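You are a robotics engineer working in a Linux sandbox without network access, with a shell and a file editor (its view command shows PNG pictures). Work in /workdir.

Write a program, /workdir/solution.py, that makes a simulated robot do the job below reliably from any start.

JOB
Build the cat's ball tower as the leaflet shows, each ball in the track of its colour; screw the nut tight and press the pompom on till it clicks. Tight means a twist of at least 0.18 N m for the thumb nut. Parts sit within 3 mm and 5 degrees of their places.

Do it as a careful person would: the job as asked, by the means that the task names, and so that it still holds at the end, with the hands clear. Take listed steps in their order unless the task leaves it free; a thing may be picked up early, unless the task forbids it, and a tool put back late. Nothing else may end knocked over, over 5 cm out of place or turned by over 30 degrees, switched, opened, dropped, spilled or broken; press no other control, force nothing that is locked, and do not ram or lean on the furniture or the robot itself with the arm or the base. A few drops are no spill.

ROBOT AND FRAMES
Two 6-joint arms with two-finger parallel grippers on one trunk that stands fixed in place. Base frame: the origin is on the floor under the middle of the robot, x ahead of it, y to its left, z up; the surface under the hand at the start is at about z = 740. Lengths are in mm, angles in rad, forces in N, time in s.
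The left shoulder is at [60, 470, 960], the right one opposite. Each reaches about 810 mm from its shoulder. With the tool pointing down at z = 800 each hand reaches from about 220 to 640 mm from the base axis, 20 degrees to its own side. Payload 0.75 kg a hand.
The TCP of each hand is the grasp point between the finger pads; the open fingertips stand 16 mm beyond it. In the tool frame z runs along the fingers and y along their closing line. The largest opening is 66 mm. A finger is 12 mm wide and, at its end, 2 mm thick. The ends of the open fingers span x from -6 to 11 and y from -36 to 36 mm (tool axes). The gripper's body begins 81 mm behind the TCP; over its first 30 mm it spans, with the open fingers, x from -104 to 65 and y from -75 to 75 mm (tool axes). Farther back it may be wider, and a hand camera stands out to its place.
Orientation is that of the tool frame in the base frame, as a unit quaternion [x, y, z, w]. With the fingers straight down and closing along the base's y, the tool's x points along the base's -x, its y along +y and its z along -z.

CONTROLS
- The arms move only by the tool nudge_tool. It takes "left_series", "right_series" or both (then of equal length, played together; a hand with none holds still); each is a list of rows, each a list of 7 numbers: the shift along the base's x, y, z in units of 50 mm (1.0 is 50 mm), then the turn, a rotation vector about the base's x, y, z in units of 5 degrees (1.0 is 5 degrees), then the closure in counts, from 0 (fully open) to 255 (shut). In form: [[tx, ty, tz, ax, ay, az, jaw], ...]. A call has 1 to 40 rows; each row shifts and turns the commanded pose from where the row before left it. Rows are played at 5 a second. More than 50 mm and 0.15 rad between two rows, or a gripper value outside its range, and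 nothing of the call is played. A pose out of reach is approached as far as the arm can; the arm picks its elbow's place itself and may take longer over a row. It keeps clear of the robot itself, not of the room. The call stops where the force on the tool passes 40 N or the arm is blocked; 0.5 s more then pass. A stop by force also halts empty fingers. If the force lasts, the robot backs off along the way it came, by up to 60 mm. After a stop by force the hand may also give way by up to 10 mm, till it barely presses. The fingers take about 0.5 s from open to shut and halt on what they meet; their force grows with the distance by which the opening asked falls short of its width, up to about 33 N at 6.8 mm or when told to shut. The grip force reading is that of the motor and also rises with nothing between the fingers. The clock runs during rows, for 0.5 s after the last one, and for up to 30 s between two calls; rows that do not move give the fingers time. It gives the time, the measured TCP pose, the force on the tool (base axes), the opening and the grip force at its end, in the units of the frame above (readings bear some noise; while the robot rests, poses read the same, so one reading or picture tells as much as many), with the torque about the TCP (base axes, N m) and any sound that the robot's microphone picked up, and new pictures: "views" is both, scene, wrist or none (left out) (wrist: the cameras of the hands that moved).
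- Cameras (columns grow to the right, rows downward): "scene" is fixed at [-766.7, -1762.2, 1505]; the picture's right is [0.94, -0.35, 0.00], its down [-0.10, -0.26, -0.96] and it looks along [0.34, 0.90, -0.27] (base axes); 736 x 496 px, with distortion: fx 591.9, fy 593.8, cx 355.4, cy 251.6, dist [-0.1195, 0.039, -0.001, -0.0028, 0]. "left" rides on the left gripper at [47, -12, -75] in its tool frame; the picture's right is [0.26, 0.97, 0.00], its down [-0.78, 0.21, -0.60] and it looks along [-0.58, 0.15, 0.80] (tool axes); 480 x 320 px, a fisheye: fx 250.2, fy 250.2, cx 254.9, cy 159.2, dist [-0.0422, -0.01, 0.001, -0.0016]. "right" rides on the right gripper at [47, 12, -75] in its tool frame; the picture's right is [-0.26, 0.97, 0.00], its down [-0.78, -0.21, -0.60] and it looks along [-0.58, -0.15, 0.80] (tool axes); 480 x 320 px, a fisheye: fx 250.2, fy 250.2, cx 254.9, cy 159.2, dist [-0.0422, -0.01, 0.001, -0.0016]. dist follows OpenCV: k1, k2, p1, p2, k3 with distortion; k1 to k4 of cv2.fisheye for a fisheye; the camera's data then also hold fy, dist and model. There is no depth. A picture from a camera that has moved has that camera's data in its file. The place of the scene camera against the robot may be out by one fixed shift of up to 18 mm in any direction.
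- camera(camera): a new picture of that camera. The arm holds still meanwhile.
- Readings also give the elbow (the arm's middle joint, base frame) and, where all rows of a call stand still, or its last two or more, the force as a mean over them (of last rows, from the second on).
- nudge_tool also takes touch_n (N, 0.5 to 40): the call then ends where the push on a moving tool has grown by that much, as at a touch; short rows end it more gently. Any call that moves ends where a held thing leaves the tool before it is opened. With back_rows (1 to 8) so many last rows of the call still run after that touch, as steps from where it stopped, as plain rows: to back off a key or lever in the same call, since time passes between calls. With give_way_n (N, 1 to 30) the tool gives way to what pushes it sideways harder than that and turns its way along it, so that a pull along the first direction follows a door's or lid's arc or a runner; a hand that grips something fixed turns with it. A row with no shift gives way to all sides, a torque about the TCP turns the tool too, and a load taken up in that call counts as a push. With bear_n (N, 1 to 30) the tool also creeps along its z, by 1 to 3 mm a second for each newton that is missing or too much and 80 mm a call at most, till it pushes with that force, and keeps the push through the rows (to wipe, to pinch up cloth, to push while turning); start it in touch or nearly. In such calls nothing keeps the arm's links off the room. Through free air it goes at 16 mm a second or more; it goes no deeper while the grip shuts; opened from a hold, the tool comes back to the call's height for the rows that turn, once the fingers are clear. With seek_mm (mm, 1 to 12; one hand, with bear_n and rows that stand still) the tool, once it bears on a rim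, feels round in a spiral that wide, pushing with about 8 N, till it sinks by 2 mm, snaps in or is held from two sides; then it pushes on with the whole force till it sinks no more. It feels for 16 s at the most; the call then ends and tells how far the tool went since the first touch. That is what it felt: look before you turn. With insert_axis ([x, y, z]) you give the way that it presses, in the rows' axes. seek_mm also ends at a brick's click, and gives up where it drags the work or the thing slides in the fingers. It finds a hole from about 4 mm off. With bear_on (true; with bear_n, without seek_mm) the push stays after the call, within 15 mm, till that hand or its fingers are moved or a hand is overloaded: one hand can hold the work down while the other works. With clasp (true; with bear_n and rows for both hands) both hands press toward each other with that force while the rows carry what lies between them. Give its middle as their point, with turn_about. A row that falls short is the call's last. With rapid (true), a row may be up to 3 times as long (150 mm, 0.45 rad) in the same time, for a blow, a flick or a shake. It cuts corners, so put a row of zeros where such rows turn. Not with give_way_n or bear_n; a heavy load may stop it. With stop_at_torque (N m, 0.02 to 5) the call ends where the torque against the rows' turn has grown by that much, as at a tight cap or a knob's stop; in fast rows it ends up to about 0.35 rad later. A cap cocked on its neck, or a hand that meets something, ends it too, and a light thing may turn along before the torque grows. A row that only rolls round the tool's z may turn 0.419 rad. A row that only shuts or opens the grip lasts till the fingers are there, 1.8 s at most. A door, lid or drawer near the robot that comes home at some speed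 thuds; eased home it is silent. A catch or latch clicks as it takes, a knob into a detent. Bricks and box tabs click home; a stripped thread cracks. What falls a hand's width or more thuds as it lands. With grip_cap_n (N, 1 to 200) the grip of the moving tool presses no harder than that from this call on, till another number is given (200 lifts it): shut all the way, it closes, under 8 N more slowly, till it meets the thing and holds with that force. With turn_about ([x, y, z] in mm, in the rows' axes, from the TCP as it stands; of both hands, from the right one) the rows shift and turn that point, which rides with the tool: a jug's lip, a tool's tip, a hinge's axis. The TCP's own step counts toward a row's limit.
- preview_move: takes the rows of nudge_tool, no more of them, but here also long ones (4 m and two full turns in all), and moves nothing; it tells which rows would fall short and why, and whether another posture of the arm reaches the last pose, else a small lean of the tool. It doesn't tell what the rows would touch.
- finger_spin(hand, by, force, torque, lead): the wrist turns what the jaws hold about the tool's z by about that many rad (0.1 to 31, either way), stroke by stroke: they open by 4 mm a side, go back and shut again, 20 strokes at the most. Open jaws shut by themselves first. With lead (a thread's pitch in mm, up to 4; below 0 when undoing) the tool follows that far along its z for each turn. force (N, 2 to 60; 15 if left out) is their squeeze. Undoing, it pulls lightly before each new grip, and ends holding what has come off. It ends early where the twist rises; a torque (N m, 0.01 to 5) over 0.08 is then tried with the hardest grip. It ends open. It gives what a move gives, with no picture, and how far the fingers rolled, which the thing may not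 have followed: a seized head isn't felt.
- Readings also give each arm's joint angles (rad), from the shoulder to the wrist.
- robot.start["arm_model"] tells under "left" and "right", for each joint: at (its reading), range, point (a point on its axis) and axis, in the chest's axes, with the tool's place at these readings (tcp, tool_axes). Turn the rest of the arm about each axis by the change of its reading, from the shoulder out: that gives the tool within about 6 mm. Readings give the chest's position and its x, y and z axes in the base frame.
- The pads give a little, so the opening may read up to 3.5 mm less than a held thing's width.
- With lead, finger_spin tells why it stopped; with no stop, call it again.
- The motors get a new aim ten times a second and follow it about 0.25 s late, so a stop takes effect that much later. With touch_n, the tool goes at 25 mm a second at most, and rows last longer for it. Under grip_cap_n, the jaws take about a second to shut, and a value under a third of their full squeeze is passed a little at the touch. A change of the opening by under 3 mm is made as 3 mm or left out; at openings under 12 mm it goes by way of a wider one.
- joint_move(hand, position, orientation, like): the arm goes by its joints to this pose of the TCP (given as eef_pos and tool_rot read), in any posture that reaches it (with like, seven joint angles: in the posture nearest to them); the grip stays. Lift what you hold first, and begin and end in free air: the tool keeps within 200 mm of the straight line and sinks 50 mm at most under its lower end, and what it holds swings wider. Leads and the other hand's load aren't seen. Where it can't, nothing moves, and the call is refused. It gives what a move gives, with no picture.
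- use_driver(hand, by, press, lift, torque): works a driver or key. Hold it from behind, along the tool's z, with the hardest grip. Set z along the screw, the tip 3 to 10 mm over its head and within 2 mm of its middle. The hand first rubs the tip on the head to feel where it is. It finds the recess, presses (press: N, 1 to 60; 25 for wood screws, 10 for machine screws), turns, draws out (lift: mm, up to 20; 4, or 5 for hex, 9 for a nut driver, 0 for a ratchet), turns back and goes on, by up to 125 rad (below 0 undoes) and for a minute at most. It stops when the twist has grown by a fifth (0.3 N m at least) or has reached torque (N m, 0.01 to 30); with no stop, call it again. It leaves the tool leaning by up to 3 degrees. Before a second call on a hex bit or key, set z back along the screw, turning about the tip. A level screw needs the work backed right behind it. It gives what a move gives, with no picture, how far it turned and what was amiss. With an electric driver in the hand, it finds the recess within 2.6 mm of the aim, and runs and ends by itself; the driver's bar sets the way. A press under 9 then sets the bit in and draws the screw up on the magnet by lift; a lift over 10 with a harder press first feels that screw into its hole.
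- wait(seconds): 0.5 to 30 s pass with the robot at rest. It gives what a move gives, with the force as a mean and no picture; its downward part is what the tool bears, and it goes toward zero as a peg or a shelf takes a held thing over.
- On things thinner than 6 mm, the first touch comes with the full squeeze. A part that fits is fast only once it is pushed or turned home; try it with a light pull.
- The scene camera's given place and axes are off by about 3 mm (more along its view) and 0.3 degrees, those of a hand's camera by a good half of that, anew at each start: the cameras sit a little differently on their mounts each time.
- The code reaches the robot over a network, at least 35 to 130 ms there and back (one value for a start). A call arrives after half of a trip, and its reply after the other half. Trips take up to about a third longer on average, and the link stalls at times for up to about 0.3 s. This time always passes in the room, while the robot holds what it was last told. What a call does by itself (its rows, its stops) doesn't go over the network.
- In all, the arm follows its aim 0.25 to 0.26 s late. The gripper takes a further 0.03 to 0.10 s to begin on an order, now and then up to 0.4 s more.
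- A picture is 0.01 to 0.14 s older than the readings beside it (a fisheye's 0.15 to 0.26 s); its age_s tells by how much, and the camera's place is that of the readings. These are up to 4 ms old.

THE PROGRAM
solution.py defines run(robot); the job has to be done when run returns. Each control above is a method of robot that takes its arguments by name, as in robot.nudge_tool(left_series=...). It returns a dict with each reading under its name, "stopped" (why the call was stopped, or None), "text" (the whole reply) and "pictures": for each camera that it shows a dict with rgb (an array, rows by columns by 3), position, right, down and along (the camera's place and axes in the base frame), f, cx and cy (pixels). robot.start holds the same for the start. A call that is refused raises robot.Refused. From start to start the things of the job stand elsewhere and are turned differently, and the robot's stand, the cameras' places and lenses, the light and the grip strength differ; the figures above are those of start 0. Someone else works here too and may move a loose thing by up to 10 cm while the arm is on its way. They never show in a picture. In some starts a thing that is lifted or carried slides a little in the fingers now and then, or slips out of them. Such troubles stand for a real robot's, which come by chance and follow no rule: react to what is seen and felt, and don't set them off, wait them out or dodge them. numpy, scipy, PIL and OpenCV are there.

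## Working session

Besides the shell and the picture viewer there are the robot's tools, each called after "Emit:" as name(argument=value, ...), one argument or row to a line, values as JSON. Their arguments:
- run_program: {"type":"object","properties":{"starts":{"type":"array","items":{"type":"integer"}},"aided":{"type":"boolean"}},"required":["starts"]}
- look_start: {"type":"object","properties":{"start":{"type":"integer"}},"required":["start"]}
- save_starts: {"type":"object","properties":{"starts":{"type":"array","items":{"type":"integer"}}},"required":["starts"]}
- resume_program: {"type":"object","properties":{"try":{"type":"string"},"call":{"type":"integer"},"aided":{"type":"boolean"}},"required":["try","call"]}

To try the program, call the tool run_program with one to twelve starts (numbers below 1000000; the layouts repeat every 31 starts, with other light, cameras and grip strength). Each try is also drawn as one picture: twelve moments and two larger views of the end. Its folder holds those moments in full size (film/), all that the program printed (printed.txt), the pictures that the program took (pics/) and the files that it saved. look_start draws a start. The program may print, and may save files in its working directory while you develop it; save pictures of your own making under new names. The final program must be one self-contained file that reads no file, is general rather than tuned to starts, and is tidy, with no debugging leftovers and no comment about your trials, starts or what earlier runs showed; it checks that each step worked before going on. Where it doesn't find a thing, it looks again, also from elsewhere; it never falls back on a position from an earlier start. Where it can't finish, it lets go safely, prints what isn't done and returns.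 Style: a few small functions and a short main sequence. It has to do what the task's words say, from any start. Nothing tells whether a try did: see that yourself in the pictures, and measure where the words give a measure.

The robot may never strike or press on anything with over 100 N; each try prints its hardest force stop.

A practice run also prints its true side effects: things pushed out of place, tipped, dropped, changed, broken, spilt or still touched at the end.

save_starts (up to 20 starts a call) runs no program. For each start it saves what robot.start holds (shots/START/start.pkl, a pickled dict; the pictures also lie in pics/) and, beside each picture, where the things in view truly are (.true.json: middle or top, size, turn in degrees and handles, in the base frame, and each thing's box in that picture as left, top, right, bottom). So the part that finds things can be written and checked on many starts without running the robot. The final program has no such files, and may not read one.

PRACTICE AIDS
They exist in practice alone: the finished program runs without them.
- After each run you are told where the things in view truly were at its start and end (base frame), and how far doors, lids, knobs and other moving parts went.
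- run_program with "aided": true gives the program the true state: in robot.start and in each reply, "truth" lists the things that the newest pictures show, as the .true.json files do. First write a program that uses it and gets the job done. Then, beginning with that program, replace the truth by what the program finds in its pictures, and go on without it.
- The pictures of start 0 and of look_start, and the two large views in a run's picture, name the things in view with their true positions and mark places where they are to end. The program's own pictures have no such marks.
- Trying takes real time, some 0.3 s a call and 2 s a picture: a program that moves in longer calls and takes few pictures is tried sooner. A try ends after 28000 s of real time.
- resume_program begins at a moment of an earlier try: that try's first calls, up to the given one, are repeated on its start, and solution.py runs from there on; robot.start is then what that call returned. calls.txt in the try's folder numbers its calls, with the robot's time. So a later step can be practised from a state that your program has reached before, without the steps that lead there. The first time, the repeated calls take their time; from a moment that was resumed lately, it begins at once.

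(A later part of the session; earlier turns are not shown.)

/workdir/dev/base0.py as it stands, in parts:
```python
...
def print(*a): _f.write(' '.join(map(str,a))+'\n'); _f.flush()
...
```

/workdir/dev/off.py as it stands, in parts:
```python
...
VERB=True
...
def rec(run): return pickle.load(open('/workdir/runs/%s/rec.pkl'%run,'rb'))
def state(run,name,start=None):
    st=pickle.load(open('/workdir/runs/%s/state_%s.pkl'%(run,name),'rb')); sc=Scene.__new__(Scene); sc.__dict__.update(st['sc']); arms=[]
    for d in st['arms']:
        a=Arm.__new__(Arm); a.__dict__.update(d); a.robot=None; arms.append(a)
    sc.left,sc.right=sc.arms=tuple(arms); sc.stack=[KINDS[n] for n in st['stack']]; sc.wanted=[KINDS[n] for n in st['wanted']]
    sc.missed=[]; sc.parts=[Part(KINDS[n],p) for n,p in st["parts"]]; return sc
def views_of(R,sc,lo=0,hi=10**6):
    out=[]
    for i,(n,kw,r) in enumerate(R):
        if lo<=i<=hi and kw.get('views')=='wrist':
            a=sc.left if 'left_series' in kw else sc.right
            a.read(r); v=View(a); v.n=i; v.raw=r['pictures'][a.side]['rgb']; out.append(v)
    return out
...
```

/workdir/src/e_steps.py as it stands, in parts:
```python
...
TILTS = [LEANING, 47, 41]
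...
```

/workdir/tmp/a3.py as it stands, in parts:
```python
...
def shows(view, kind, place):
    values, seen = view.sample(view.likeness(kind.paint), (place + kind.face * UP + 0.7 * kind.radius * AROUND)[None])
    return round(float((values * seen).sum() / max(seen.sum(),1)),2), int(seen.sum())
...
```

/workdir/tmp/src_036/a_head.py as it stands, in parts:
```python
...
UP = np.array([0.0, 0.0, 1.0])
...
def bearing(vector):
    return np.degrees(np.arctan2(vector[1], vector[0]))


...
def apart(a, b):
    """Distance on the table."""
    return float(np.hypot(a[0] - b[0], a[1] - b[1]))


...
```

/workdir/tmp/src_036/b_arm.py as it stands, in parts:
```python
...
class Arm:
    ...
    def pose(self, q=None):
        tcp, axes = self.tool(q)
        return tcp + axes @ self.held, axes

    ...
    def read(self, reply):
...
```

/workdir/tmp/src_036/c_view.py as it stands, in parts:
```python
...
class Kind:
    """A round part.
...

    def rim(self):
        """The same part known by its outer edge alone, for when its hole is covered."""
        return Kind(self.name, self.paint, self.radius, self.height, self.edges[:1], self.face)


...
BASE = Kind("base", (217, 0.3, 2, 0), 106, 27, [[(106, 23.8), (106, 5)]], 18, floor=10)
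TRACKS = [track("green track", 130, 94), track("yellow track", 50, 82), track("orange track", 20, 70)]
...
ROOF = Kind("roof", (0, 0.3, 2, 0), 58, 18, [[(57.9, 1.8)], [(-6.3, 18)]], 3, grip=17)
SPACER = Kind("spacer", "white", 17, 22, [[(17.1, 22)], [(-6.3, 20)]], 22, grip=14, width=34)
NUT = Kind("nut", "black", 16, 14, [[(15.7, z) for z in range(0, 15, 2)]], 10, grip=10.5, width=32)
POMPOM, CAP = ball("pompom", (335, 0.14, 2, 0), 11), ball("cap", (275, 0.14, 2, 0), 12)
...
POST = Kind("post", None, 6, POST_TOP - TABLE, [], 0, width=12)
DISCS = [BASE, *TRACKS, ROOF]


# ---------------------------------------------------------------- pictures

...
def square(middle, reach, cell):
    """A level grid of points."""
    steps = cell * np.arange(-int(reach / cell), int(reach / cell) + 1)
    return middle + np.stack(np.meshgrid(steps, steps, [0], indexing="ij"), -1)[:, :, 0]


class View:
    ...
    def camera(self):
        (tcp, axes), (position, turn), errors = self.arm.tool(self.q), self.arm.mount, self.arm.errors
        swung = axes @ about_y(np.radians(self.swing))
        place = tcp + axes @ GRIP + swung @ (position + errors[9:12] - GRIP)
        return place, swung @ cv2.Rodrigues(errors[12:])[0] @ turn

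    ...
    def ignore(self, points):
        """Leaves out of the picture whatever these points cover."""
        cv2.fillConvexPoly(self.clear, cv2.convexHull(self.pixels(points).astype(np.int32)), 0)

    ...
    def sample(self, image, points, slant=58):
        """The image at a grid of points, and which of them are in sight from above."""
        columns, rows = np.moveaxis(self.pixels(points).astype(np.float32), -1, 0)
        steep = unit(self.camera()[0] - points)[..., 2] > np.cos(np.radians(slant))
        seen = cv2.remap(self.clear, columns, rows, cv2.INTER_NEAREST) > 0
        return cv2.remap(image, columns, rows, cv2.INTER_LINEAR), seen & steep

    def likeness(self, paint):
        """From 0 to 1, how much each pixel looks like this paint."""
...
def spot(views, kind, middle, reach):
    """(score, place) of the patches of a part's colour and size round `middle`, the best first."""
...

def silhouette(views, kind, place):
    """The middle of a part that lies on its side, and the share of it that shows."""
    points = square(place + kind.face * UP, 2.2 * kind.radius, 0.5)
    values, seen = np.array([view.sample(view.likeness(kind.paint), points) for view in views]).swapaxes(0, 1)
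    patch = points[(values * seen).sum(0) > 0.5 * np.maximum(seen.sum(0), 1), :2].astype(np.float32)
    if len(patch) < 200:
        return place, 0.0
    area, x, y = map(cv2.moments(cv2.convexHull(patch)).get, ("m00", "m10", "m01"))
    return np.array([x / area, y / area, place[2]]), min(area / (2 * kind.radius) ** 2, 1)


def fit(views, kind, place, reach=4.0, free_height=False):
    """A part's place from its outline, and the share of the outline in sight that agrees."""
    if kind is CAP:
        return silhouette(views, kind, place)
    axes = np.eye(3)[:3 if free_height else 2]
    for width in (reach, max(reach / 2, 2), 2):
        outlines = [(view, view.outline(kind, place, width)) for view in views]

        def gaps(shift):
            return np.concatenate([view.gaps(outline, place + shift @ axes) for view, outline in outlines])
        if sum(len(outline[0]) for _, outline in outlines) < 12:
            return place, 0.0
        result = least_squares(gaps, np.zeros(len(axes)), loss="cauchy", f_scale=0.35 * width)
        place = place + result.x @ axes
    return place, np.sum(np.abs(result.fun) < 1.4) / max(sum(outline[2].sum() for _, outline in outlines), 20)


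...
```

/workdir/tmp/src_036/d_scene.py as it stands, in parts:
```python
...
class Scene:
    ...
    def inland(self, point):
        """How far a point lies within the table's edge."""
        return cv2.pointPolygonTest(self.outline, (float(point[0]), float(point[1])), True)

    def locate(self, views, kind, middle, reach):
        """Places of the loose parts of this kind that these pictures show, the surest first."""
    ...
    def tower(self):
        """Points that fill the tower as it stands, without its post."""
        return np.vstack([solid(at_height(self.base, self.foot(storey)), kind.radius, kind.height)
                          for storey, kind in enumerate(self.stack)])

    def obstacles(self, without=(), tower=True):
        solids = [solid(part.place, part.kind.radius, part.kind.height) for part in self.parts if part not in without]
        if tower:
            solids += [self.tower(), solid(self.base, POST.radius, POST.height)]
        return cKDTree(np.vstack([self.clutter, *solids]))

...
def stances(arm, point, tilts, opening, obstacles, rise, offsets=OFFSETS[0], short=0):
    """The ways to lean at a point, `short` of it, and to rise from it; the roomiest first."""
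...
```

View /workdir/runs/037_start98/film.png

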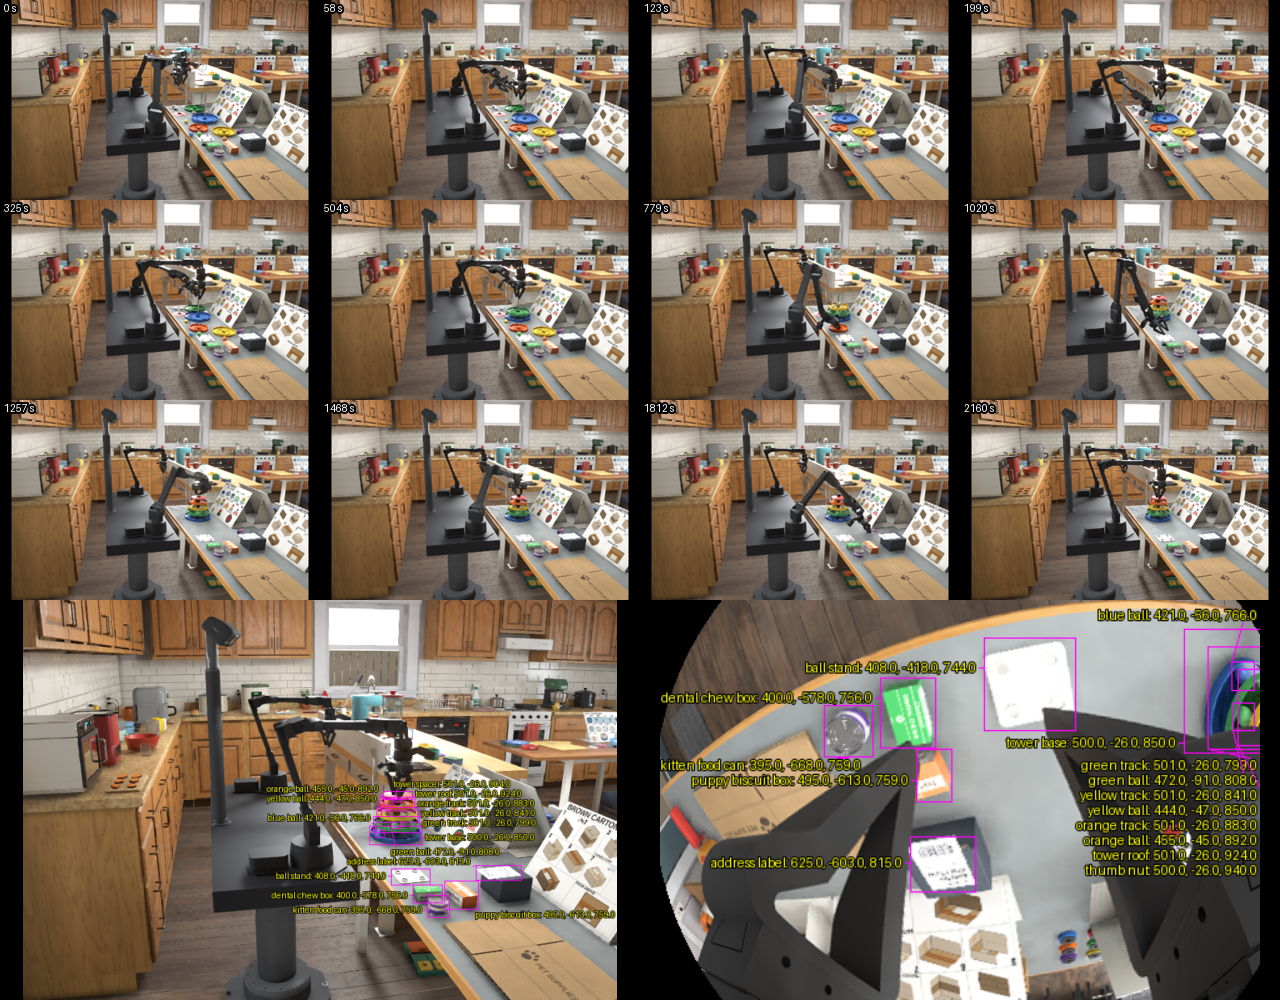

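```bash
cd /workdir; f=runs/037_start93/out.txt; n=$(grep -n "arm was stopped" $f | head -1 | cut -d: -f1); sed -n "$((n-17)),\$p" $f | grep -v "cand\|sink\|^parts" | cut -c1-170 | head -52; echo ==104; f=runs/037_start104/out.txt; grep -B6 "met something" $f | grep -v cand | cut -c1-150 | head -30
```

```text
  at grip [ 0.39 -0.22  1.27] [-1.2 -1.   1.7]
  closed 23.0
  truth 46.61384074286342 [ 0.66  0.46  1.36  0.61  0.72 -0.98] [490.1  -37.02 972.22] [489.24 -34.14 740.  ] [('tower base', [489.0, -36.0, 850.0], -92.0, 0), ('pompom t
  touch [-0.3 -0.3 -3.5] [-1.  -2.1  9.4] 23.0
   rock -3.6 [ 0.5  0.  10.1] 23.0
  touch [-0.5 -0.5 -9.9] [2.7 1.8 0.9] 23.0
   rock -11.2 [ 1.1 -0.2  7.5] 23.0
  socket [-0.42 -0.43  0.  ]
  press 9 [ 0.1  0.2 -0.1] [-2.4 -1.6  9.5] 23.0 []
  press 12 [ 0.2  0.3 -0.2] [-3.4 -3.4 14.2] 23.0 []
  press 15 [ 0.3  0.3 -0.4] [-3.3 -1.6 18. ] 22.7 []
  press 18 [ 0.3  0.2 -1.7] [-1.4 -1.5 19.7] 22.7 []
  press 21 [ 0.5  0.3 -3.7] [-1.2 -1.9 24.8] 22.7 []
  press 24 [ 0.6  0.4 -3.8] [-3.3 -3.8 28.6] 22.7 []
  press 27 [ 0.7  0.4 -3.9] [-5.5 -5.2 31.4] 22.7 []
  press 30 [ 0.8  0.5 -3.8] [-3.4 -4.6 35.4] 23.0 []
   #714 nudge_tool 1532.9 stopped in row 3 (right hand): the force on the tool passed its limit at 40 N (the readings are from after the stop); the commanded pose is now 
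MISHAP the right arm was stopped
  carry 36 [246, 246, 246, 246, 246, 246, 246, 246, 246, 246, 246, 246] True
   #715 nudge_tool 1541.1 None ['stops so far: 1, the hardest at 40 N']
   #716 nudge_tool 1542.5 None ['stops so far: 1, the hardest at 40 N']
   #717 nudge_tool 1543.6 None ['stops so far: 1, the hardest at 40 N']
  put [ 0.57  0.19 -0.  ] [-0.7 -0.6  1.3]
   #718 nudge_tool 1545.0 None ['stops so far: 1, the hardest at 40 N']
   #719 nudge_tool 1546.8 None ['stops so far: 1, the hardest at 40 N']
   #720 nudge_tool 1549.6 None ['stops so far: 1, the hardest at 40 N']
   #721 joint_move 1550.4 None ['stops so far: 1, the hardest at 40 N']
   #722 nudge_tool 1556.6 None ['stops so far: 1, the hardest at 40 N']
   #723 nudge_tool 1557.8 None ['stops so far: 1, the hardest at 40 N']
   #724 joint_move 1558.6 None ['stops so far: 1, the hardest at 40 N']
   #725 nudge_tool 1560.6 None ['stops so far: 1, the hardest at 40 N']
   #726 nudge_tool 1568.5 None ['stops so far: 1, the hardest at 40 N']
   #727 nudge_tool 1569.3 None ['stops so far: 1, the hardest at 40 N']
  tower roof 915 [0.36 0.33] 0.88
   #728 nudge_tool 1578.2 None ['stops so far: 1, the hardest at 40 N']
   #729 nudge_tool 1586.7 None ['stops so far: 1, the hardest at 40 N']
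   #730 nudge_tool 1587.5 None ['stops so far: 1, the hardest at 40 N']
  tower roof 915 [-0.89  0.88] 0.77
   #731 nudge_tool 1596.0 None ['stops so far: 1, the hardest at 40 N']
   #732 nudge_tool 1602.5 None ['stops so far: 1, the hardest at 40 N']
   #733 nudge_tool 1603.3 None ['stops so far: 1, the hardest at 40 N']
   #734 nudge_tool 1607.3 None ['stops so far: 1, the hardest at 40 N']
   #735 nudge_tool 1608.1 None ['stops so far: 1, the hardest at 40 N']
   #736 nudge_tool 1611.5 None ['stops so far: 1, the hardest at 40 N']
   #737 nudge_tool 1612.3 None ['stops so far: 1, the hardest at 40 N']
   #738 nudge_tool 1616.1 None ['stops so far: 1, the hardest at 40 N']
   #739 nudge_tool 1616.9 None ['stops so far: 1, the hardest at 40 N']
   #740 nudge_tool 1620.1 None ['stops so far: 1, the hardest at 40 N']
   #741 nudge_tool 1620.8 None ['stops so far: 1, the hardest at 40 N']
   #742 nudge_tool 1629.5 None ['stops so far: 1, the hardest at 40 N']
   #743 nudge_tool 1638.0 None ['stops so far: 1, the hardest at 40 N']
   #744 nudge_tool 1639.4 None ['stops so far: 1, the hardest at 40 N']
==104
  tower orange track 873 [ 0.76 -1.45] 0.64
  sight spacer [-0.38 -1.49  0.  ] 0.91
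      sink [-1.08 -0.59 -2.73] 794 [-0.1  0.3  1.2]
      sink [2.41 1.   1.58] 781 [-1.2 -1.3  1.5]
  sight spacer [-0.23 -0.46  0.  ] 0.86
      sink [ 2.11  1.82 10.22] 767 [-13.6 -19.7  27.4]
MISHAP the hand met something on its way to the spacer
--
  tower orange track 873 [-0.03 -0.78] 0.77
  sight spacer [-0.46 -1.68  0.  ] 0.79
      sink [1.39 1.9  1.08] 796 [-0.8 -2.1  1.5]
      sink [0.13 0.93 0.53] 780 [-0.2 -1.   1.1]
  sight spacer [-0.31 -0.05  0.  ] 0.9
      sink [1.95 1.52 7.33] 764 [-14.  -17.8  23.7]
MISHAP the hand met something on its way to the spacer
--
  tower orange track 873 [ 0.6  -0.23] 0.64
  sight spacer [-0.54 -1.76  0.  ] 0.94
      sink [-1.47  0.43  0.24] 795 [-0.8  0.3  1.8]
      sink [2.49 1.19 2.37] 781 [-0.6 -1.4  1.6]
  sight spacer [-0.16 -0.21  0.  ] 0.89
      sink [2.67 1.41 6.79] 764 [-12.2 -17.9  22.4]
MISHAP the hand met something on its way to the spacer
```

```bash
cd /workdir; python - <<'E'
exec(open('/workdir/dev/off.py').read()); VERB=False
ims=[]
R=rec('037_start113'); c=[]
for i,(nm,kw,r) in enumerate(R):
    if kw.get('views')=='wrist':
        side='left' if 'left_series' in kw else 'right'
        t=[t for t in r['truth'] if t['name']=='thumb nut']
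        if t: c.append((i,side,np.linalg.norm(np.array(t[0]['centre'])-r[side+'_eef_pos']).round(),t[0]['centre'],t[0]['tilt'],t[0]['yaw']))
near=[x for x in c if x[2]<60]; print(near)
for i,side,*_ in near[:2]+near[-4:]: ims.append(R[i][2]['pictures'][side]['rgb'][...,::-1])
cv2.imwrite('/workdir/tmp/v.png',np.vstack([np.hstack(ims[:3]),np.hstack(ims[3:6])]))
E
```

```text
[(494, 'right', np.float64(34.0), [488.0, -490.0, 747.0], 0, 11.0), (497, 'right', np.float64(16.0), [488.0, -490.0, 747.0], 0, 11.0), (499, 'right', np.float64(16.0), [489.0, -490.0, 747.0], 0, 11.0)]Traceback (most recent call last):
  File "<stdin>", line 11, in <module>
    return _nx.concatenate(arrs, 0, dtype=dtype, casting=casting)
           ~~~~~~~~~~~~~~~^^^^^^^^^^^^^^^^^^^^^^^^^^^^^^^^^^^^^^^
ValueError: all the input array dimensions except for the concatenation axis must match exactly, but along dimension 1, the array at index 0 has size 1440 and the array at index 1 has size 960
```

View /workdir/tmp/v.png

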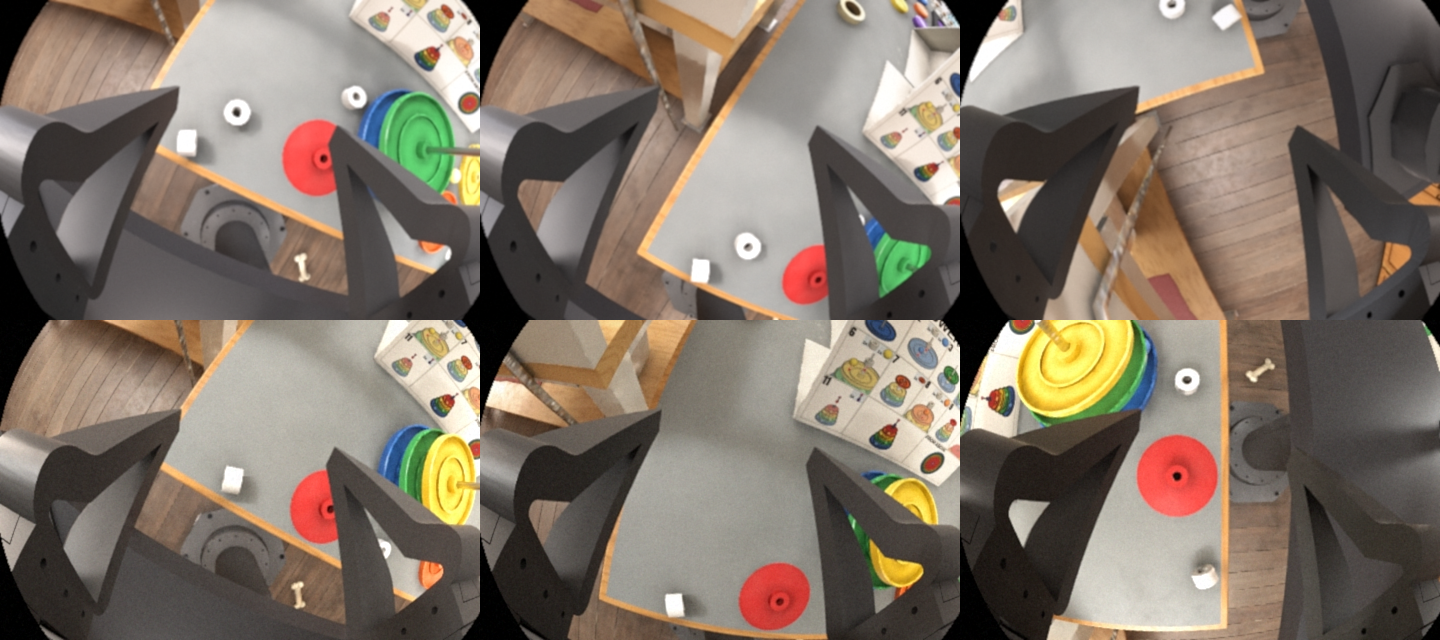

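```bash
cd /workdir; python - <<'E'
exec(open('/workdir/dev/off.py').read()); VERB=False
ims=[]
R=rec('037_start113'); c=[]
for i,(nm,kw,r) in enumerate(R):
    if kw.get('views')=='wrist':
        side='left' if 'left_series' in kw else 'right'
        p=[488,-490,747] if i<500 else [484,-253,756]
        c.append((i,side,int(np.linalg.norm(np.array(p)-r[side+'_eef_pos']))))
near=[x for x in c if x[2]<110]; print(near)
for i,side,*_ in near[1:3]+near[4:5]: ims.append(R[i][2]['pictures'][side]['rgb'][...,::-1])
R=rec('037_start104'); sc=state('037_start104','survey'); n=0
for i,(nm,kw,r) in enumerate(R):
    for side in ('left','right'):
        if side+'_series' in kw and np.linalg.norm(r[side+'_contact_force'])>25 and 400<i<900:
            a=getattr(sc,side); a.read(r); print(i,side,a.pose()[0],'bearing',bearing(a.pose()[1][:,2]).round(),'tilt',np.degrees(np.arccos(-a.pose()[1][2,2])).round(),a.q,r[side+'_elbow'],a.torque)
            if n<1: ims+= [R[j][2]['pictures'][side]['rgb'][...,::-1] for j in range(i-6,i) if R[j][1].get('views')=='wrist'][-2:]; print([(t['name'],t['centre']) for t in R[i-1][2]['truth']])
            n+=1
ims+=[ims[0]*0]*6
cv2.imwrite('/workdir/tmp/v.png',np.vstack([np.hstack(ims[:3]),np.hstack(ims[3:6])]))
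E
grep -v "stops so far: 1, the hardest at 40 N'\]$" runs/037_start93/out.txt | tail -16 | cut -c1-220; grep -h "heard" runs/037_start93/out.txt | cut -c1-120; for s in 68 70 95 100 102 104; do grep -h "press.*snap" runs/037_start$s/out.txt; done
```

```text
[(205, 'right', 107), (210, 'right', 101), (212, 'right', 102), (491, 'right', 82), (494, 'right', 34), (497, 'right', 16), (499, 'right', 15), (558, 'right', 67)]
459 right [ 307.95 -106.8   767.22] bearing 69.0 tilt 48.0 [0.84 0.51 2.31 2.65 0.56 0.27] [193.0, -323.1, 1192.9] [-0.29 -0.58 -0.6 ]
[('tower base', [431.0, -73.0, 850.0]), ('blue ball', [357.0, -111.0, 766.0]), ('green track', [432.0, -73.0, 799.0]), ('green ball', [405.0, -141.0, 808.0]), ('tower spacer', [431.0, -72.0, 778.0]), ('yellow track', [432.0, -72.0, 841.0]), ('yellow ball', [378.0, -98.0, 850.0]), ('tower spacer', [305.0, -105.0, 751.0]), ('orange track', [432.0, -72.0, 883.0]), ('orange ball', [455.0, -559.0, 756.0]), ('tower spacer', [431.0, -73.0, 862.0]), ('tower roof', [345.0, 86.0, 749.0]), ('thumb nut', [366.0, -568.0, 747.0]), ('pompom teaser', [585.0, -558.0, 752.0]), ('ball stand', [358.0, -467.0, 744.0]), ('ball tower leaflet', [712.0, -132.0, 873.0])]
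520 right [ 307.73 -106.86  764.33] bearing 69.0 tilt 48.0 [0.84 0.52 2.31 2.67 0.57 0.24] [193.9, -320.8, 1190.9] [-0.22 -0.58 -0.56]
581 right [ 308.51 -107.17  763.79] bearing 69.0 tilt 48.0 [0.84 0.52 2.31 2.66 0.55 0.26] [194.0, -320.9, 1191.0] [-0.25 -0.53 -0.51]
642 right [ 307.89 -109.76  760.89] bearing 68.0 tilt 47.0 [0.84 0.52 2.32 2.68 0.56 0.25] [195.0, -320.0, 1190.1] [-0.09 -0.47 -0.45]
  sight cap [0.21 0.23 0.  ] 1
  at grip [-0.56 -1.19  0.79] [-0.8 -0.6  0.7]
  closed 22.7
  truth 47.06373298276671 [ 0.66  0.45  1.36  0.62  0.72 -0.99] [490.   -36.43 978.73] [489.5  -34.65 740.  ] [('tower base', [490.0, -36.0, 850.0], -92.0, 0), ('pompom teaser', [491.0, -38.0, 1020.0], -122.0, 2)]
  touch [ 1.  -0.5 -3.6] [-1.3 -2.2  8.3] 22.7
   rock -3.4 [-2.2 -2.5 10. ] 22.7
  touch [-0.8 -0.1 -5. ] [0.8 0.8 3.1] 22.7
   rock -11.3 [3.1 2.7 1.8] 22.7
  socket [-0.42 -0.43  0.  ]
  press 9 [ 0.4  0.6 -0.4] [1.6 2.1 9.2] 22.7 []
  press 12 [ 0.6  1.1 -0.2] [-1.5 -0.3 13.5] 22.7 []
  press 15 [ 0.7  1.1 -0.2] [-0.2 -1.  16.1] 22.7 []
  press 18 [ 0.6  1.  -0.5] [ 0.9  0.2 20.5] 22.7 []
  press 21 [ 0.9  0.8 -3.9] [ 0.8  1.3 21.9] 22.1 ['snap']
  truth [('tower base', [489.0, -36.0, 850.0], -92.0, 0), ('thumb nut', [489.0, -36.0, 940.0], 153.0, 0), ('pompom teaser', [489.0, -36.0, 990.0], -123.0, 0)]
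DONE
   #814 nudge_tool 1809.3 None ['heard: snap', 'stops so far: 1, the hardest at 40 N']
  press 15 [ 0.3  0.4 -2.4] [-1.  -1.2 17. ] 22.8 ['snap']
  press 15 [ 0.7  0.5 -1.6] [ 0.6  0.1 16.4] 23.1 ['snap']
  press 18 [ 0.1 -0.1 -1.8] [-2.2 -4.4 21.7] 23.0 ['snap']
  press 12 [-0.2 -0.4 -1.2] [-4.7 -5.8 15.8] 22.5 ['snap']
  press 12 [-0.2 -0.2 -1.4] [-3.1 -5.3 14.8] 23.1 ['snap']
  press 12 [-0.  -0.1 -1.4] [-4.2 -3.4 14.3] 22.6 ['snap']
```

View /workdir/tmp/v.png

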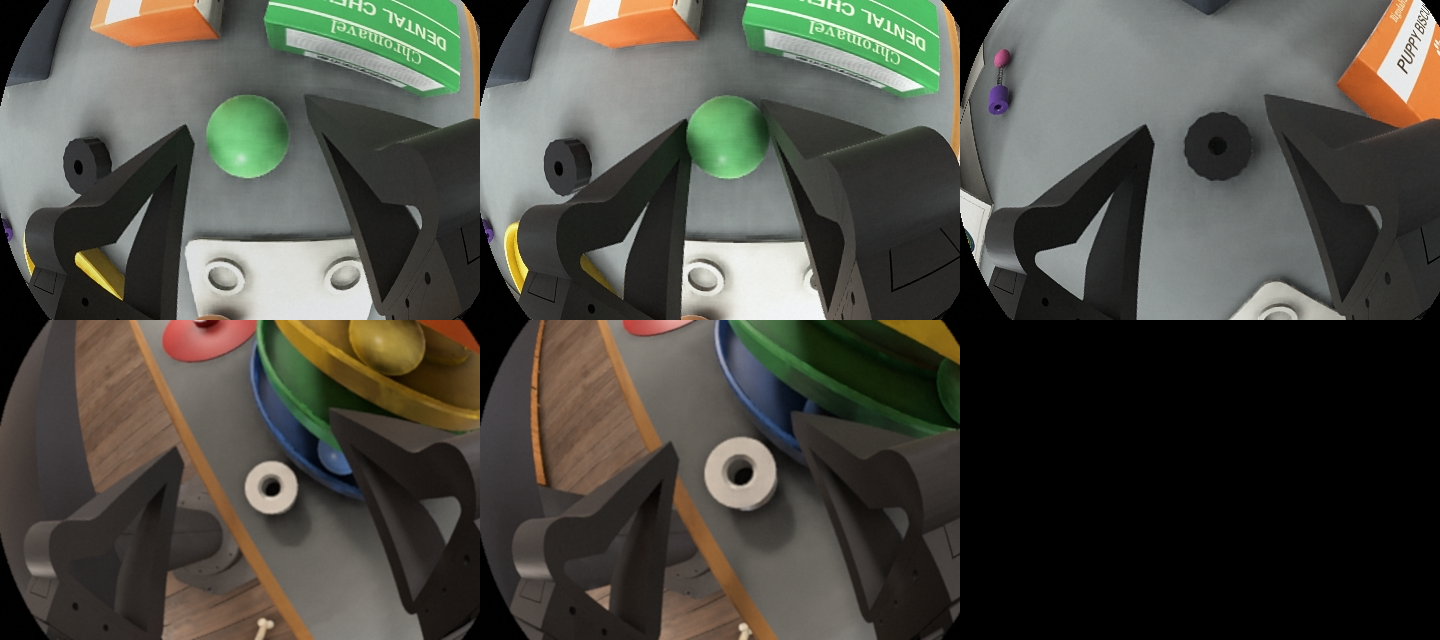

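```bash
cd /workdir; grep "^spacer\|^place tower\|^aside" runs/037_start104/out.txt | cut -c1-130; grep -h "^spacer\|^nut\|^roof\|track \[" runs/03[3567]_*/out.txt | sed 's/[][(),]//g' | awk '{c=($2=="track")?$3:$2; n=($2=="track")?$2:$1; if (c>1.5) printf "%s:%s ", n, c}'; echo; grep -h "ball \(left\|right\)" runs/03[3567]_*/out.txt | awk '$4>1.5{printf "%.1f ",$4}'; echo; python - <<'E'
exec(open('/workdir/dev/off.py').read()); VERB=False
sc=state('037_start104','survey'); sc.base=np.array([431,-73,740.]); FULL=[BASE,SPACER,TRACKS[0],SPACER,TRACKS[1],SPACER,TRACKS[2]]
p=np.array([305,-105,740.]); sc.parts=[]
for P in (182,120):
  PLATFORM=P
  for n in (1,3,7):
    sc.stack=FULL[:n]; ob=sc.obstacles()
    for tilts in (TILTS,[30,20,10]):
        o=[(round(s.cost,1),a.side[0],s.tilt,round(bearing(s.axes[:,0]))) for a in sc.arms for s in stances(a,p+14*UP,tilts,SPACER.opening,ob,70)[:1]]
        print(P,n,o)
E
```

```text
place tower [-54.  60.   0.] 66.18565350452423 -13.932620394517926 ['roof', 'spacer']
aside roof left [345.12  81.6  740.  ] 0.03 44 0.33
aside spacer left [381.12 234.6  740.  ] 0.3348174431723365 44 0.030534422893938103
spacer [(0.24, 'left'), (0.39, 'left'), (0.41, 'left')]
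spacer [(0.21, 'left'), (0.34, 'left'), (2.07, 'right')]
spacer [(0.34, 'left'), (9.79, 'left'), (10.09, 'right')]
spacer [(10.2, 'right'), (16.23, 'right'), (41.2, 'left')]
spacer [(10.16, 'right'), (16.13, 'right'), (40.93, 'left')]
spacer [(9.84, 'right'), (15.34, 'right'), (39.4, 'left')]
spacer [(9.18, 'right'), (14.5, 'right'), (38.71, 'left')]
sight:green sight:green sight:green sight:yellow sight:yellow sight:yellow sight:orange sight:orange sight:orange sight:green sight:green sight:green sight:yellow sight:yellow sight:yellow sight:orange sight:orange sight:orange sight:green sight:green sight:green sight:yellow sight:yellow sight:yellow sight:orange sight:orange sight:orange sight:green sight:green sight:green sight:yellow sight:yellow sight:yellow sight:orange sight:orange sight:orange sight:green sight:green sight:green sight:yellow sight:yellow sight:yellow sight:orange sight:orange sight:orange sight:green sight:green sight:green sight:yellow sight:yellow sight:yellow sight:orange sight:orange sight:orange sight:green sight:green sight:green sight:yellow sight:yellow sight:yellow spacer:1.92 sight:orange sight:orange sight:orange spacer:5.42 sight:green sight:green sight:green sight:yellow sight:yellow sight:yellow sight:orange sight:orange sight:orange sight:green sight:green sight:green sight:yellow sight:yellow sight:yellow sight:orange sight:orange sight:orange sight:green sight:green sight:green sight:yellow sight:yellow sight:yellow sight:orange sight:orange sight:orange sight:green sight:green sight:green sight:yellow sight:yellow sight:yellow sight:orange sight:orange sight:orange spacer:2.36 sight:green sight:green sight:green sight:yellow sight:yellow sight:yellow sight:orange sight:orange sight:orange sight:green sight:green sight:green sight:yellow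 sight:yellow sight:yellow sight:orange sight:orange sight:orange sight:green sight:green sight:green sight:yellow sight:yellow sight:yellow sight:orange sight:orange sight:orange spacer:2.68 sight:green sight:green sight:green sight:yellow sight:yellow sight:yellow sight:orange sight:orange sight:orange sight:green sight:green sight:green sight:yellow sight:yellow sight:yellow sight:orange sight:orange sight:orange spacer:1.79 sight:green sight:green sight:green sight:yellow sight:yellow sight:yellow sight:orange sight:orange sight:orange sight:green sight:green sight:green sight:yellow sight:yellow sight:yellow sight:orange sight:orange sight:orange spacer:2.33 spacer:1.71 spacer:23.38 sight:green sight:green sight:green sight:yellow sight:yellow sight:yellow sight:orange sight:orange sight:orange spacer:2.45 spacer:2.68 spacer:30.53 sight:green sight:green sight:green sight:yellow sight:yellow sight:yellow sight:orange sight:orange sight:orange sight:green sight:green sight:green sight:yellow sight:yellow sight:yellow sight:orange sight:orange sight:orange sight:green sight:green sight:green sight:yellow sight:yellow sight:yellow sight:orange sight:orange sight:orange sight:green sight:green sight:green sight:yellow sight:yellow sight:yellow sight:orange sight:orange sight:orange sight:green sight:green sight:green sight:yellow sight:yellow sight:yellow sight:yellow sight:yellow sight:yellow sight:orange sight:orange sight:orange sight:orange sight:orange sight:orange sight:green sight:green sight:green sight:green sight:green sight:green sight:yellow sight:yellow sight:yellow sight:orange sight:orange sight:orange sight:green sight:green sight:green sight:yellow sight:yellow sight:yellow sight:orange sight:orange sight:orange sight:green sight:green sight:green sight:yellow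 sight:yellow sight:yellow sight:orange sight:orange sight:orange sight:green sight:green sight:green sight:yellow sight:yellow sight:yellow sight:orange sight:orange sight:orange sight:green sight:green sight:green sight:yellow sight:yellow sight:yellow sight:orange sight:orange sight:orange sight:orange sight:orange sight:orange spacer:10.2 spacer:10.16 spacer:9.84 spacer:9.18 sight:green sight:green sight:green sight:yellow sight:yellow sight:yellow sight:orange sight:orange sight:orange sight:green sight:green sight:green sight:yellow sight:yellow sight:yellow sight:orange sight:orange sight:orange sight:green sight:green sight:green sight:yellow sight:yellow sight:yellow sight:orange sight:orange sight:orange sight:orange sight:orange sight:orange nut:16.56 nut:3.12 nut:94.07 nut:35.39 sight:green sight:green sight:green sight:yellow sight:yellow sight:yellow sight:orange sight:orange sight:orange sight:green sight:green sight:green sight:yellow sight:yellow sight:yellow sight:orange sight:orange sight:orange sight:green sight:green sight:green sight:yellow sight:yellow sight:yellow sight:orange sight:orange sight:orange spacer:1.57 sight:green sight:green sight:green sight:yellow sight:yellow sight:yellow sight:orange sight:orange sight:orange sight:green sight:green sight:green sight:yellow sight:yellow sight:yellow sight:orange sight:orange sight:orange sight:green sight:green sight:green sight:yellow sight:yellow sight:yellow sight:orange sight:orange sight:orange spacer:17.03 
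1.5 4.7 4.9 3.5 5.7 2.8 2.0 3.0 6.7 2.3 5.7 2.4 1.6 4.2 6.1 6.1 5.3 2.9 2.3 2.3 1.6 3.9 5.3 3.3 4.8 1.6 2.3 
182 1 [(np.float64(13.3), 'l', 41, -104), (np.float64(10.1), 'r', 47, 69)]
182 1 [(np.float64(5.0), 'l', 30, -134), (np.float64(2.9), 'r', 10, 171)]
182 3 [(np.float64(26.7), 'l', 41, -86), (np.float64(10.3), 'r', 47, 69)]
182 3 [(np.float64(9.9), 'l', 20, -128), (np.float64(5.3), 'r', 10, 37)]
182 7 [(np.float64(40.6), 'l', 44, -86), (np.float64(10.3), 'r', 47, 69)]
182 7 [(np.float64(17.1), 'l', 30, -54), (np.float64(8.3), 'r', 20, 49)]
120 1 [(np.float64(1.2), 'l', 44, 0), (np.float64(0.1), 'r', 44, 13)]
120 1 [(np.float64(1.5), 'l', 30, 0), (np.float64(0.1), 'r', 30, 13)]
120 3 [(np.float64(1.2), 'l', 44, 0), (np.float64(0.1), 'r', 44, 13)]
120 3 [(np.float64(1.5), 'l', 30, 0), (np.float64(0.1), 'r', 30, 13)]
120 7 [(np.float64(1.2), 'l', 44, 0), (np.float64(0.1), 'r', 44, 13)]
120 7 [(np.float64(1.5), 'l', 30, 0), (np.float64(0.1), 'r', 30, 13)]
```

```bash
cd /workdir; cp -r src tmp/src_037
cat > tmp/t11.py <<'E'
exec(open('/workdir/dev/off.py').read()); VERB=False
def rounds(R,lo):
    "index ranges of look_round calls after lo"
    js=[i for i,(n,kw,r) in enumerate(R) if n=='joint_move' and i>lo]; out=[]
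    for j in js[1::2]:
        w=[i for i in range(j,min(j+70,len(R))) if R[i][1].get('views')=='wrist']
        if len(w)>=20: out.append((w[2],w[19]))
    return out
CASES=[('037_start113','roof',500,NUT,[484,-253],[467,-53]),('036_start68','survey',300,SPACER,[294,258],[450,-68]),('036_start70','survey',300,SPACER,[300,232],[472,-67])]
if __name__=='__main__':
  for run,st,lo,kind,p,b in CASES:
    R=rec(run); sc=state(run,st); sc.base=np.array([*b,740.])
    if kind is SPACER: sc.stack=[BASE,SPACER,TRACKS[0],SPACER,TRACKS[1]]
    for lo_,hi in rounds(R,lo)[:3]:
        V=views_of(R,sc,lo_,hi)
        for v in V: v.ignore(sc.tower())
        T=Kind('t',kind.paint,(kind.radius+kind.height/2)/2+1,2*kind.radius,[],kind.radius)
        c=[(s,q) for s,q in spot(V,T,sc.base,700) if sc.inland(q)>0 and apart(q,sc.base)>106][:5]
        print(run,len(V),[(round(float(s),2),round(apart(q,p)),round(float(fit(V,kind,q,5)[1]),2)) for s,q in c])
E
python tmp/t11.py; grep "cand nut" runs/037_start113/out.txt | tail -22 | awk '{print $3,$4,$5,$6,$7}' | tr '\n' ';'; python - <<'E'
exec(open('/workdir/dev/off.py').read())
R=rec('037_start113'); cv2.imwrite('/workdir/tmp/v.png',np.hstack([R[i][2]['pictures']['right']['rgb'][...,::-1] for i in (499,558)]))
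E
```

```text
037_start113 18 [(0.62, 616, 0.69), (0.6, 3, 0.47), (0.58, 10, 0.34), (0.36, 255, 0.34), (0.35, 510, 0.4)]
037_start113 18 [(0.72, 616, 0.46), (0.62, 10, 0.32), (0.41, 315, 0.32), (0.4, 510, 0.23), (0.4, 332, 0.4)]
037_start113 18 [(0.64, 618, 0.56), (0.59, 10, 0.43), (0.48, 312, 0.33), (0.43, 511, 0.18), (0.42, 391, 0.0)]
036_start68 18 [(0.68, 258, 0.94), (0.64, 76, 0.89), (0.62, 8, 0.39), (0.55, 889, 0.34), (0.5, 952, 0.41)]
036_start68 18 [(0.73, 258, 0.93), (0.61, 8, 0.32), (0.52, 933, 0.47), (0.51, 893, 0.46), (0.48, 963, 0.0)]
036_start68 18 [(0.72, 258, 0.96), (0.68, 5, 0.36), (0.51, 933, 0.55), (0.5, 982, 0.16), (0.5, 620, 0.26)]
036_start70 18 [(0.7, 281, 0.99), (0.57, 4, 0.36), (0.51, 909, 0.53), (0.49, 923, 0.48), (0.48, 869, 0.41)]
036_start70 18 [(0.7, 278, 0.98), (0.58, 6, 0.34), (0.52, 924, 0.36), (0.44, 869, 0.33), (0.43, 869, 0.2)]
036_start70 18 [(0.79, 970, 0.52), (0.67, 281, 0.99), (0.6, 824, 0.31), (0.59, 909, 0.51), (0.54, 4, 0.36)]
0.35 0.24 [373. -98. 740.];0.31 0.41 [646. -42. 740.];0.69 0.71 [ 485. -493.;0.63 0.39 [ 490. -261.;0.45 0.38 [ 563. -563.;0.31 0.34 [643. -54. 740.];0.73 0.24 [ 478. -257.;0.73 0.38 [ 483. -255.;0.49 0.51 [ 563. -578.;0.65 0.44 [ 489. -262.;0.45 0.39 [ 564. -562.;0.38 0.0 [ 535. -641.;0.32 0.37 [649. -57. 740.];0.42 0.28 [ 562. -558.;0.65 0.38 [ 491. -261.;0.42 0.45 [ 561. -563.;0.32 0.31 [642. -55. 740.];0.3 0.31 [650. -46. 740.];0.66 0.36 [ 485. -255.;0.45 0.4 [ 564. -578.;0.35 0.35 [ 398. -589.;0.3 0.29 [ 400. -595.;
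```

View /workdir/tmp/v.png

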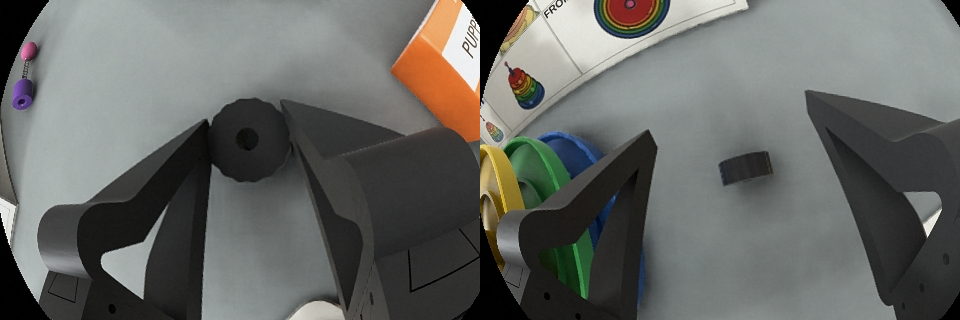

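```bash
cd /workdir; python - <<'E'
p='src/c_view.py'; s=open(p).read()
s=s.replace('''    def rim(self):''','''    def tipped(self):
        """The same ring lying on its side, known as a patch of that area."""
        return Kind("tipped " + self.name, self.paint, np.sqrt(self.radius * self.height / 2), self.width, [],
                    self.radius, grip=self.radius, width=self.width)

    def rim(self):''')
s=s.replace('''DISCS = [BASE, *TRACKS, ROOF]
''','''DISCS = [BASE, *TRACKS, ROOF]
TIPPED = {kind: kind.tipped() for kind in (SPACER, NUT)}
LYING = [CAP, *TIPPED.values()]
''')
old=s[s.index('def silhouette('):s.index('    if len(patch) < 200:')]
new='''def painted(views, kind, place):
    """The points round a place, seen from above, that have a part's paint."""
    points = square(place + kind.face * UP, 2.2 * kind.radius, 0.5)
    values, seen = np.array([view.sample(view.likeness(kind.paint), points) for view in views]).swapaxes(0, 1)
    return points[(values * seen).sum(0) > 0.5 * np.maximum(seen.sum(0), 1), :2].astype(np.float32)


def silhouette(views, kind, place):
    """The middle of a part that lies on its side, and the share of it that shows."""
    patch = painted(views, kind, place)
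'''
s=s.replace(old,new).replace('''    if kind is CAP:
        return silhouette''','''    if kind in LYING:
        return silhouette''')
open(p,'w').write(s)
E
cat > tmp/t12.py <<'E'
exec(open('tmp/t11.py').read().split("if __name__")[0]); ims=[]
for run,st,lo,kind,p,b in CASES:
    R=rec(run); sc=state(run,st); sc.base=np.array([*b,740.]); T=TIPPED[kind]; P=np.array([*p,740.])
    if kind is SPACER: sc.stack=[BASE,SPACER,TRACKS[0],SPACER,TRACKS[1]]
    for lo_,hi in rounds(R,lo)[:3]:
        V=views_of(R,sc,lo_,hi)
        for v in V: v.ignore(sc.tower())
        print(run,[(round(apart(q,p)),round(float(fit(V,kind,q,5)[1]),2)) for q in sc.locate(V,T,sc.base,700)[:5]])
    n=0
    for v in views_of(R,sc,lo):
        cam=v.camera()[0]
        if apart(cam,P)<70 and cam[2]<930 and n<3:
            n+=1; q=P+[4,-4,0]
            for _ in range(2): q,sh=fit([v],T,q)
            print('  ',v.n,(cam-P).round(),(q-P)[:2].round(1),round(sh,2),np.round(np.hstack(cv2.minAreaRect(painted([v],T,q))[1:]),1))
            pts=square(P+17*UP,40,.5); ims.append(np.vstack([v.sample(np.ascontiguousarray(v.raw[...,::-1]),pts)[0],cv2.cvtColor((255*v.sample(v.likeness(T.paint),pts)[0]).astype(np.uint8),cv2.COLOR_GRAY2BGR)]))
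cv2.imwrite('tmp/v.png',np.hstack(ims))
E
python tmp/t12.py
```

```text
037_start113 [(5, 0.36), (2, 0.37), (257, 0.23)]
037_start113 [(4, 0.39), (5, 0.39), (322, 0.57), (329, 0.51), (255, 0.28)]
037_start113 [(5, 0.45), (3, 0.46), (318, 0.37), (389, 0.0), (364, 0.26)]
   558 [-18. -22. 170.] [-1.6 -4.1] 1 [32. 22. 90.]
036_start68 [(5, 0.39), (898, 0.34), (946, 0.39), (907, 0.33), (924, 0.4)]
036_start68 [(927, 0.47), (904, 0.26), (5, 0.32), (860, 0.33), (1043, 0.35)]
036_start68 [(5, 0.36), (925, 0.56), (1019, 0.34), (906, 0.29), (989, 0.37)]
036_start70 [(901, 0.51), (7, 0.35), (879, 0.41), (964, 0.33), (923, 0.0)]
036_start70 [(7, 0.34), (917, 0.38), (280, 0.98), (1011, 0.31), (876, 0.28)]
036_start70 [(960, 0.5), (900, 0.48), (831, 0.29), (876, 0.43), (925, 0.43)]
```

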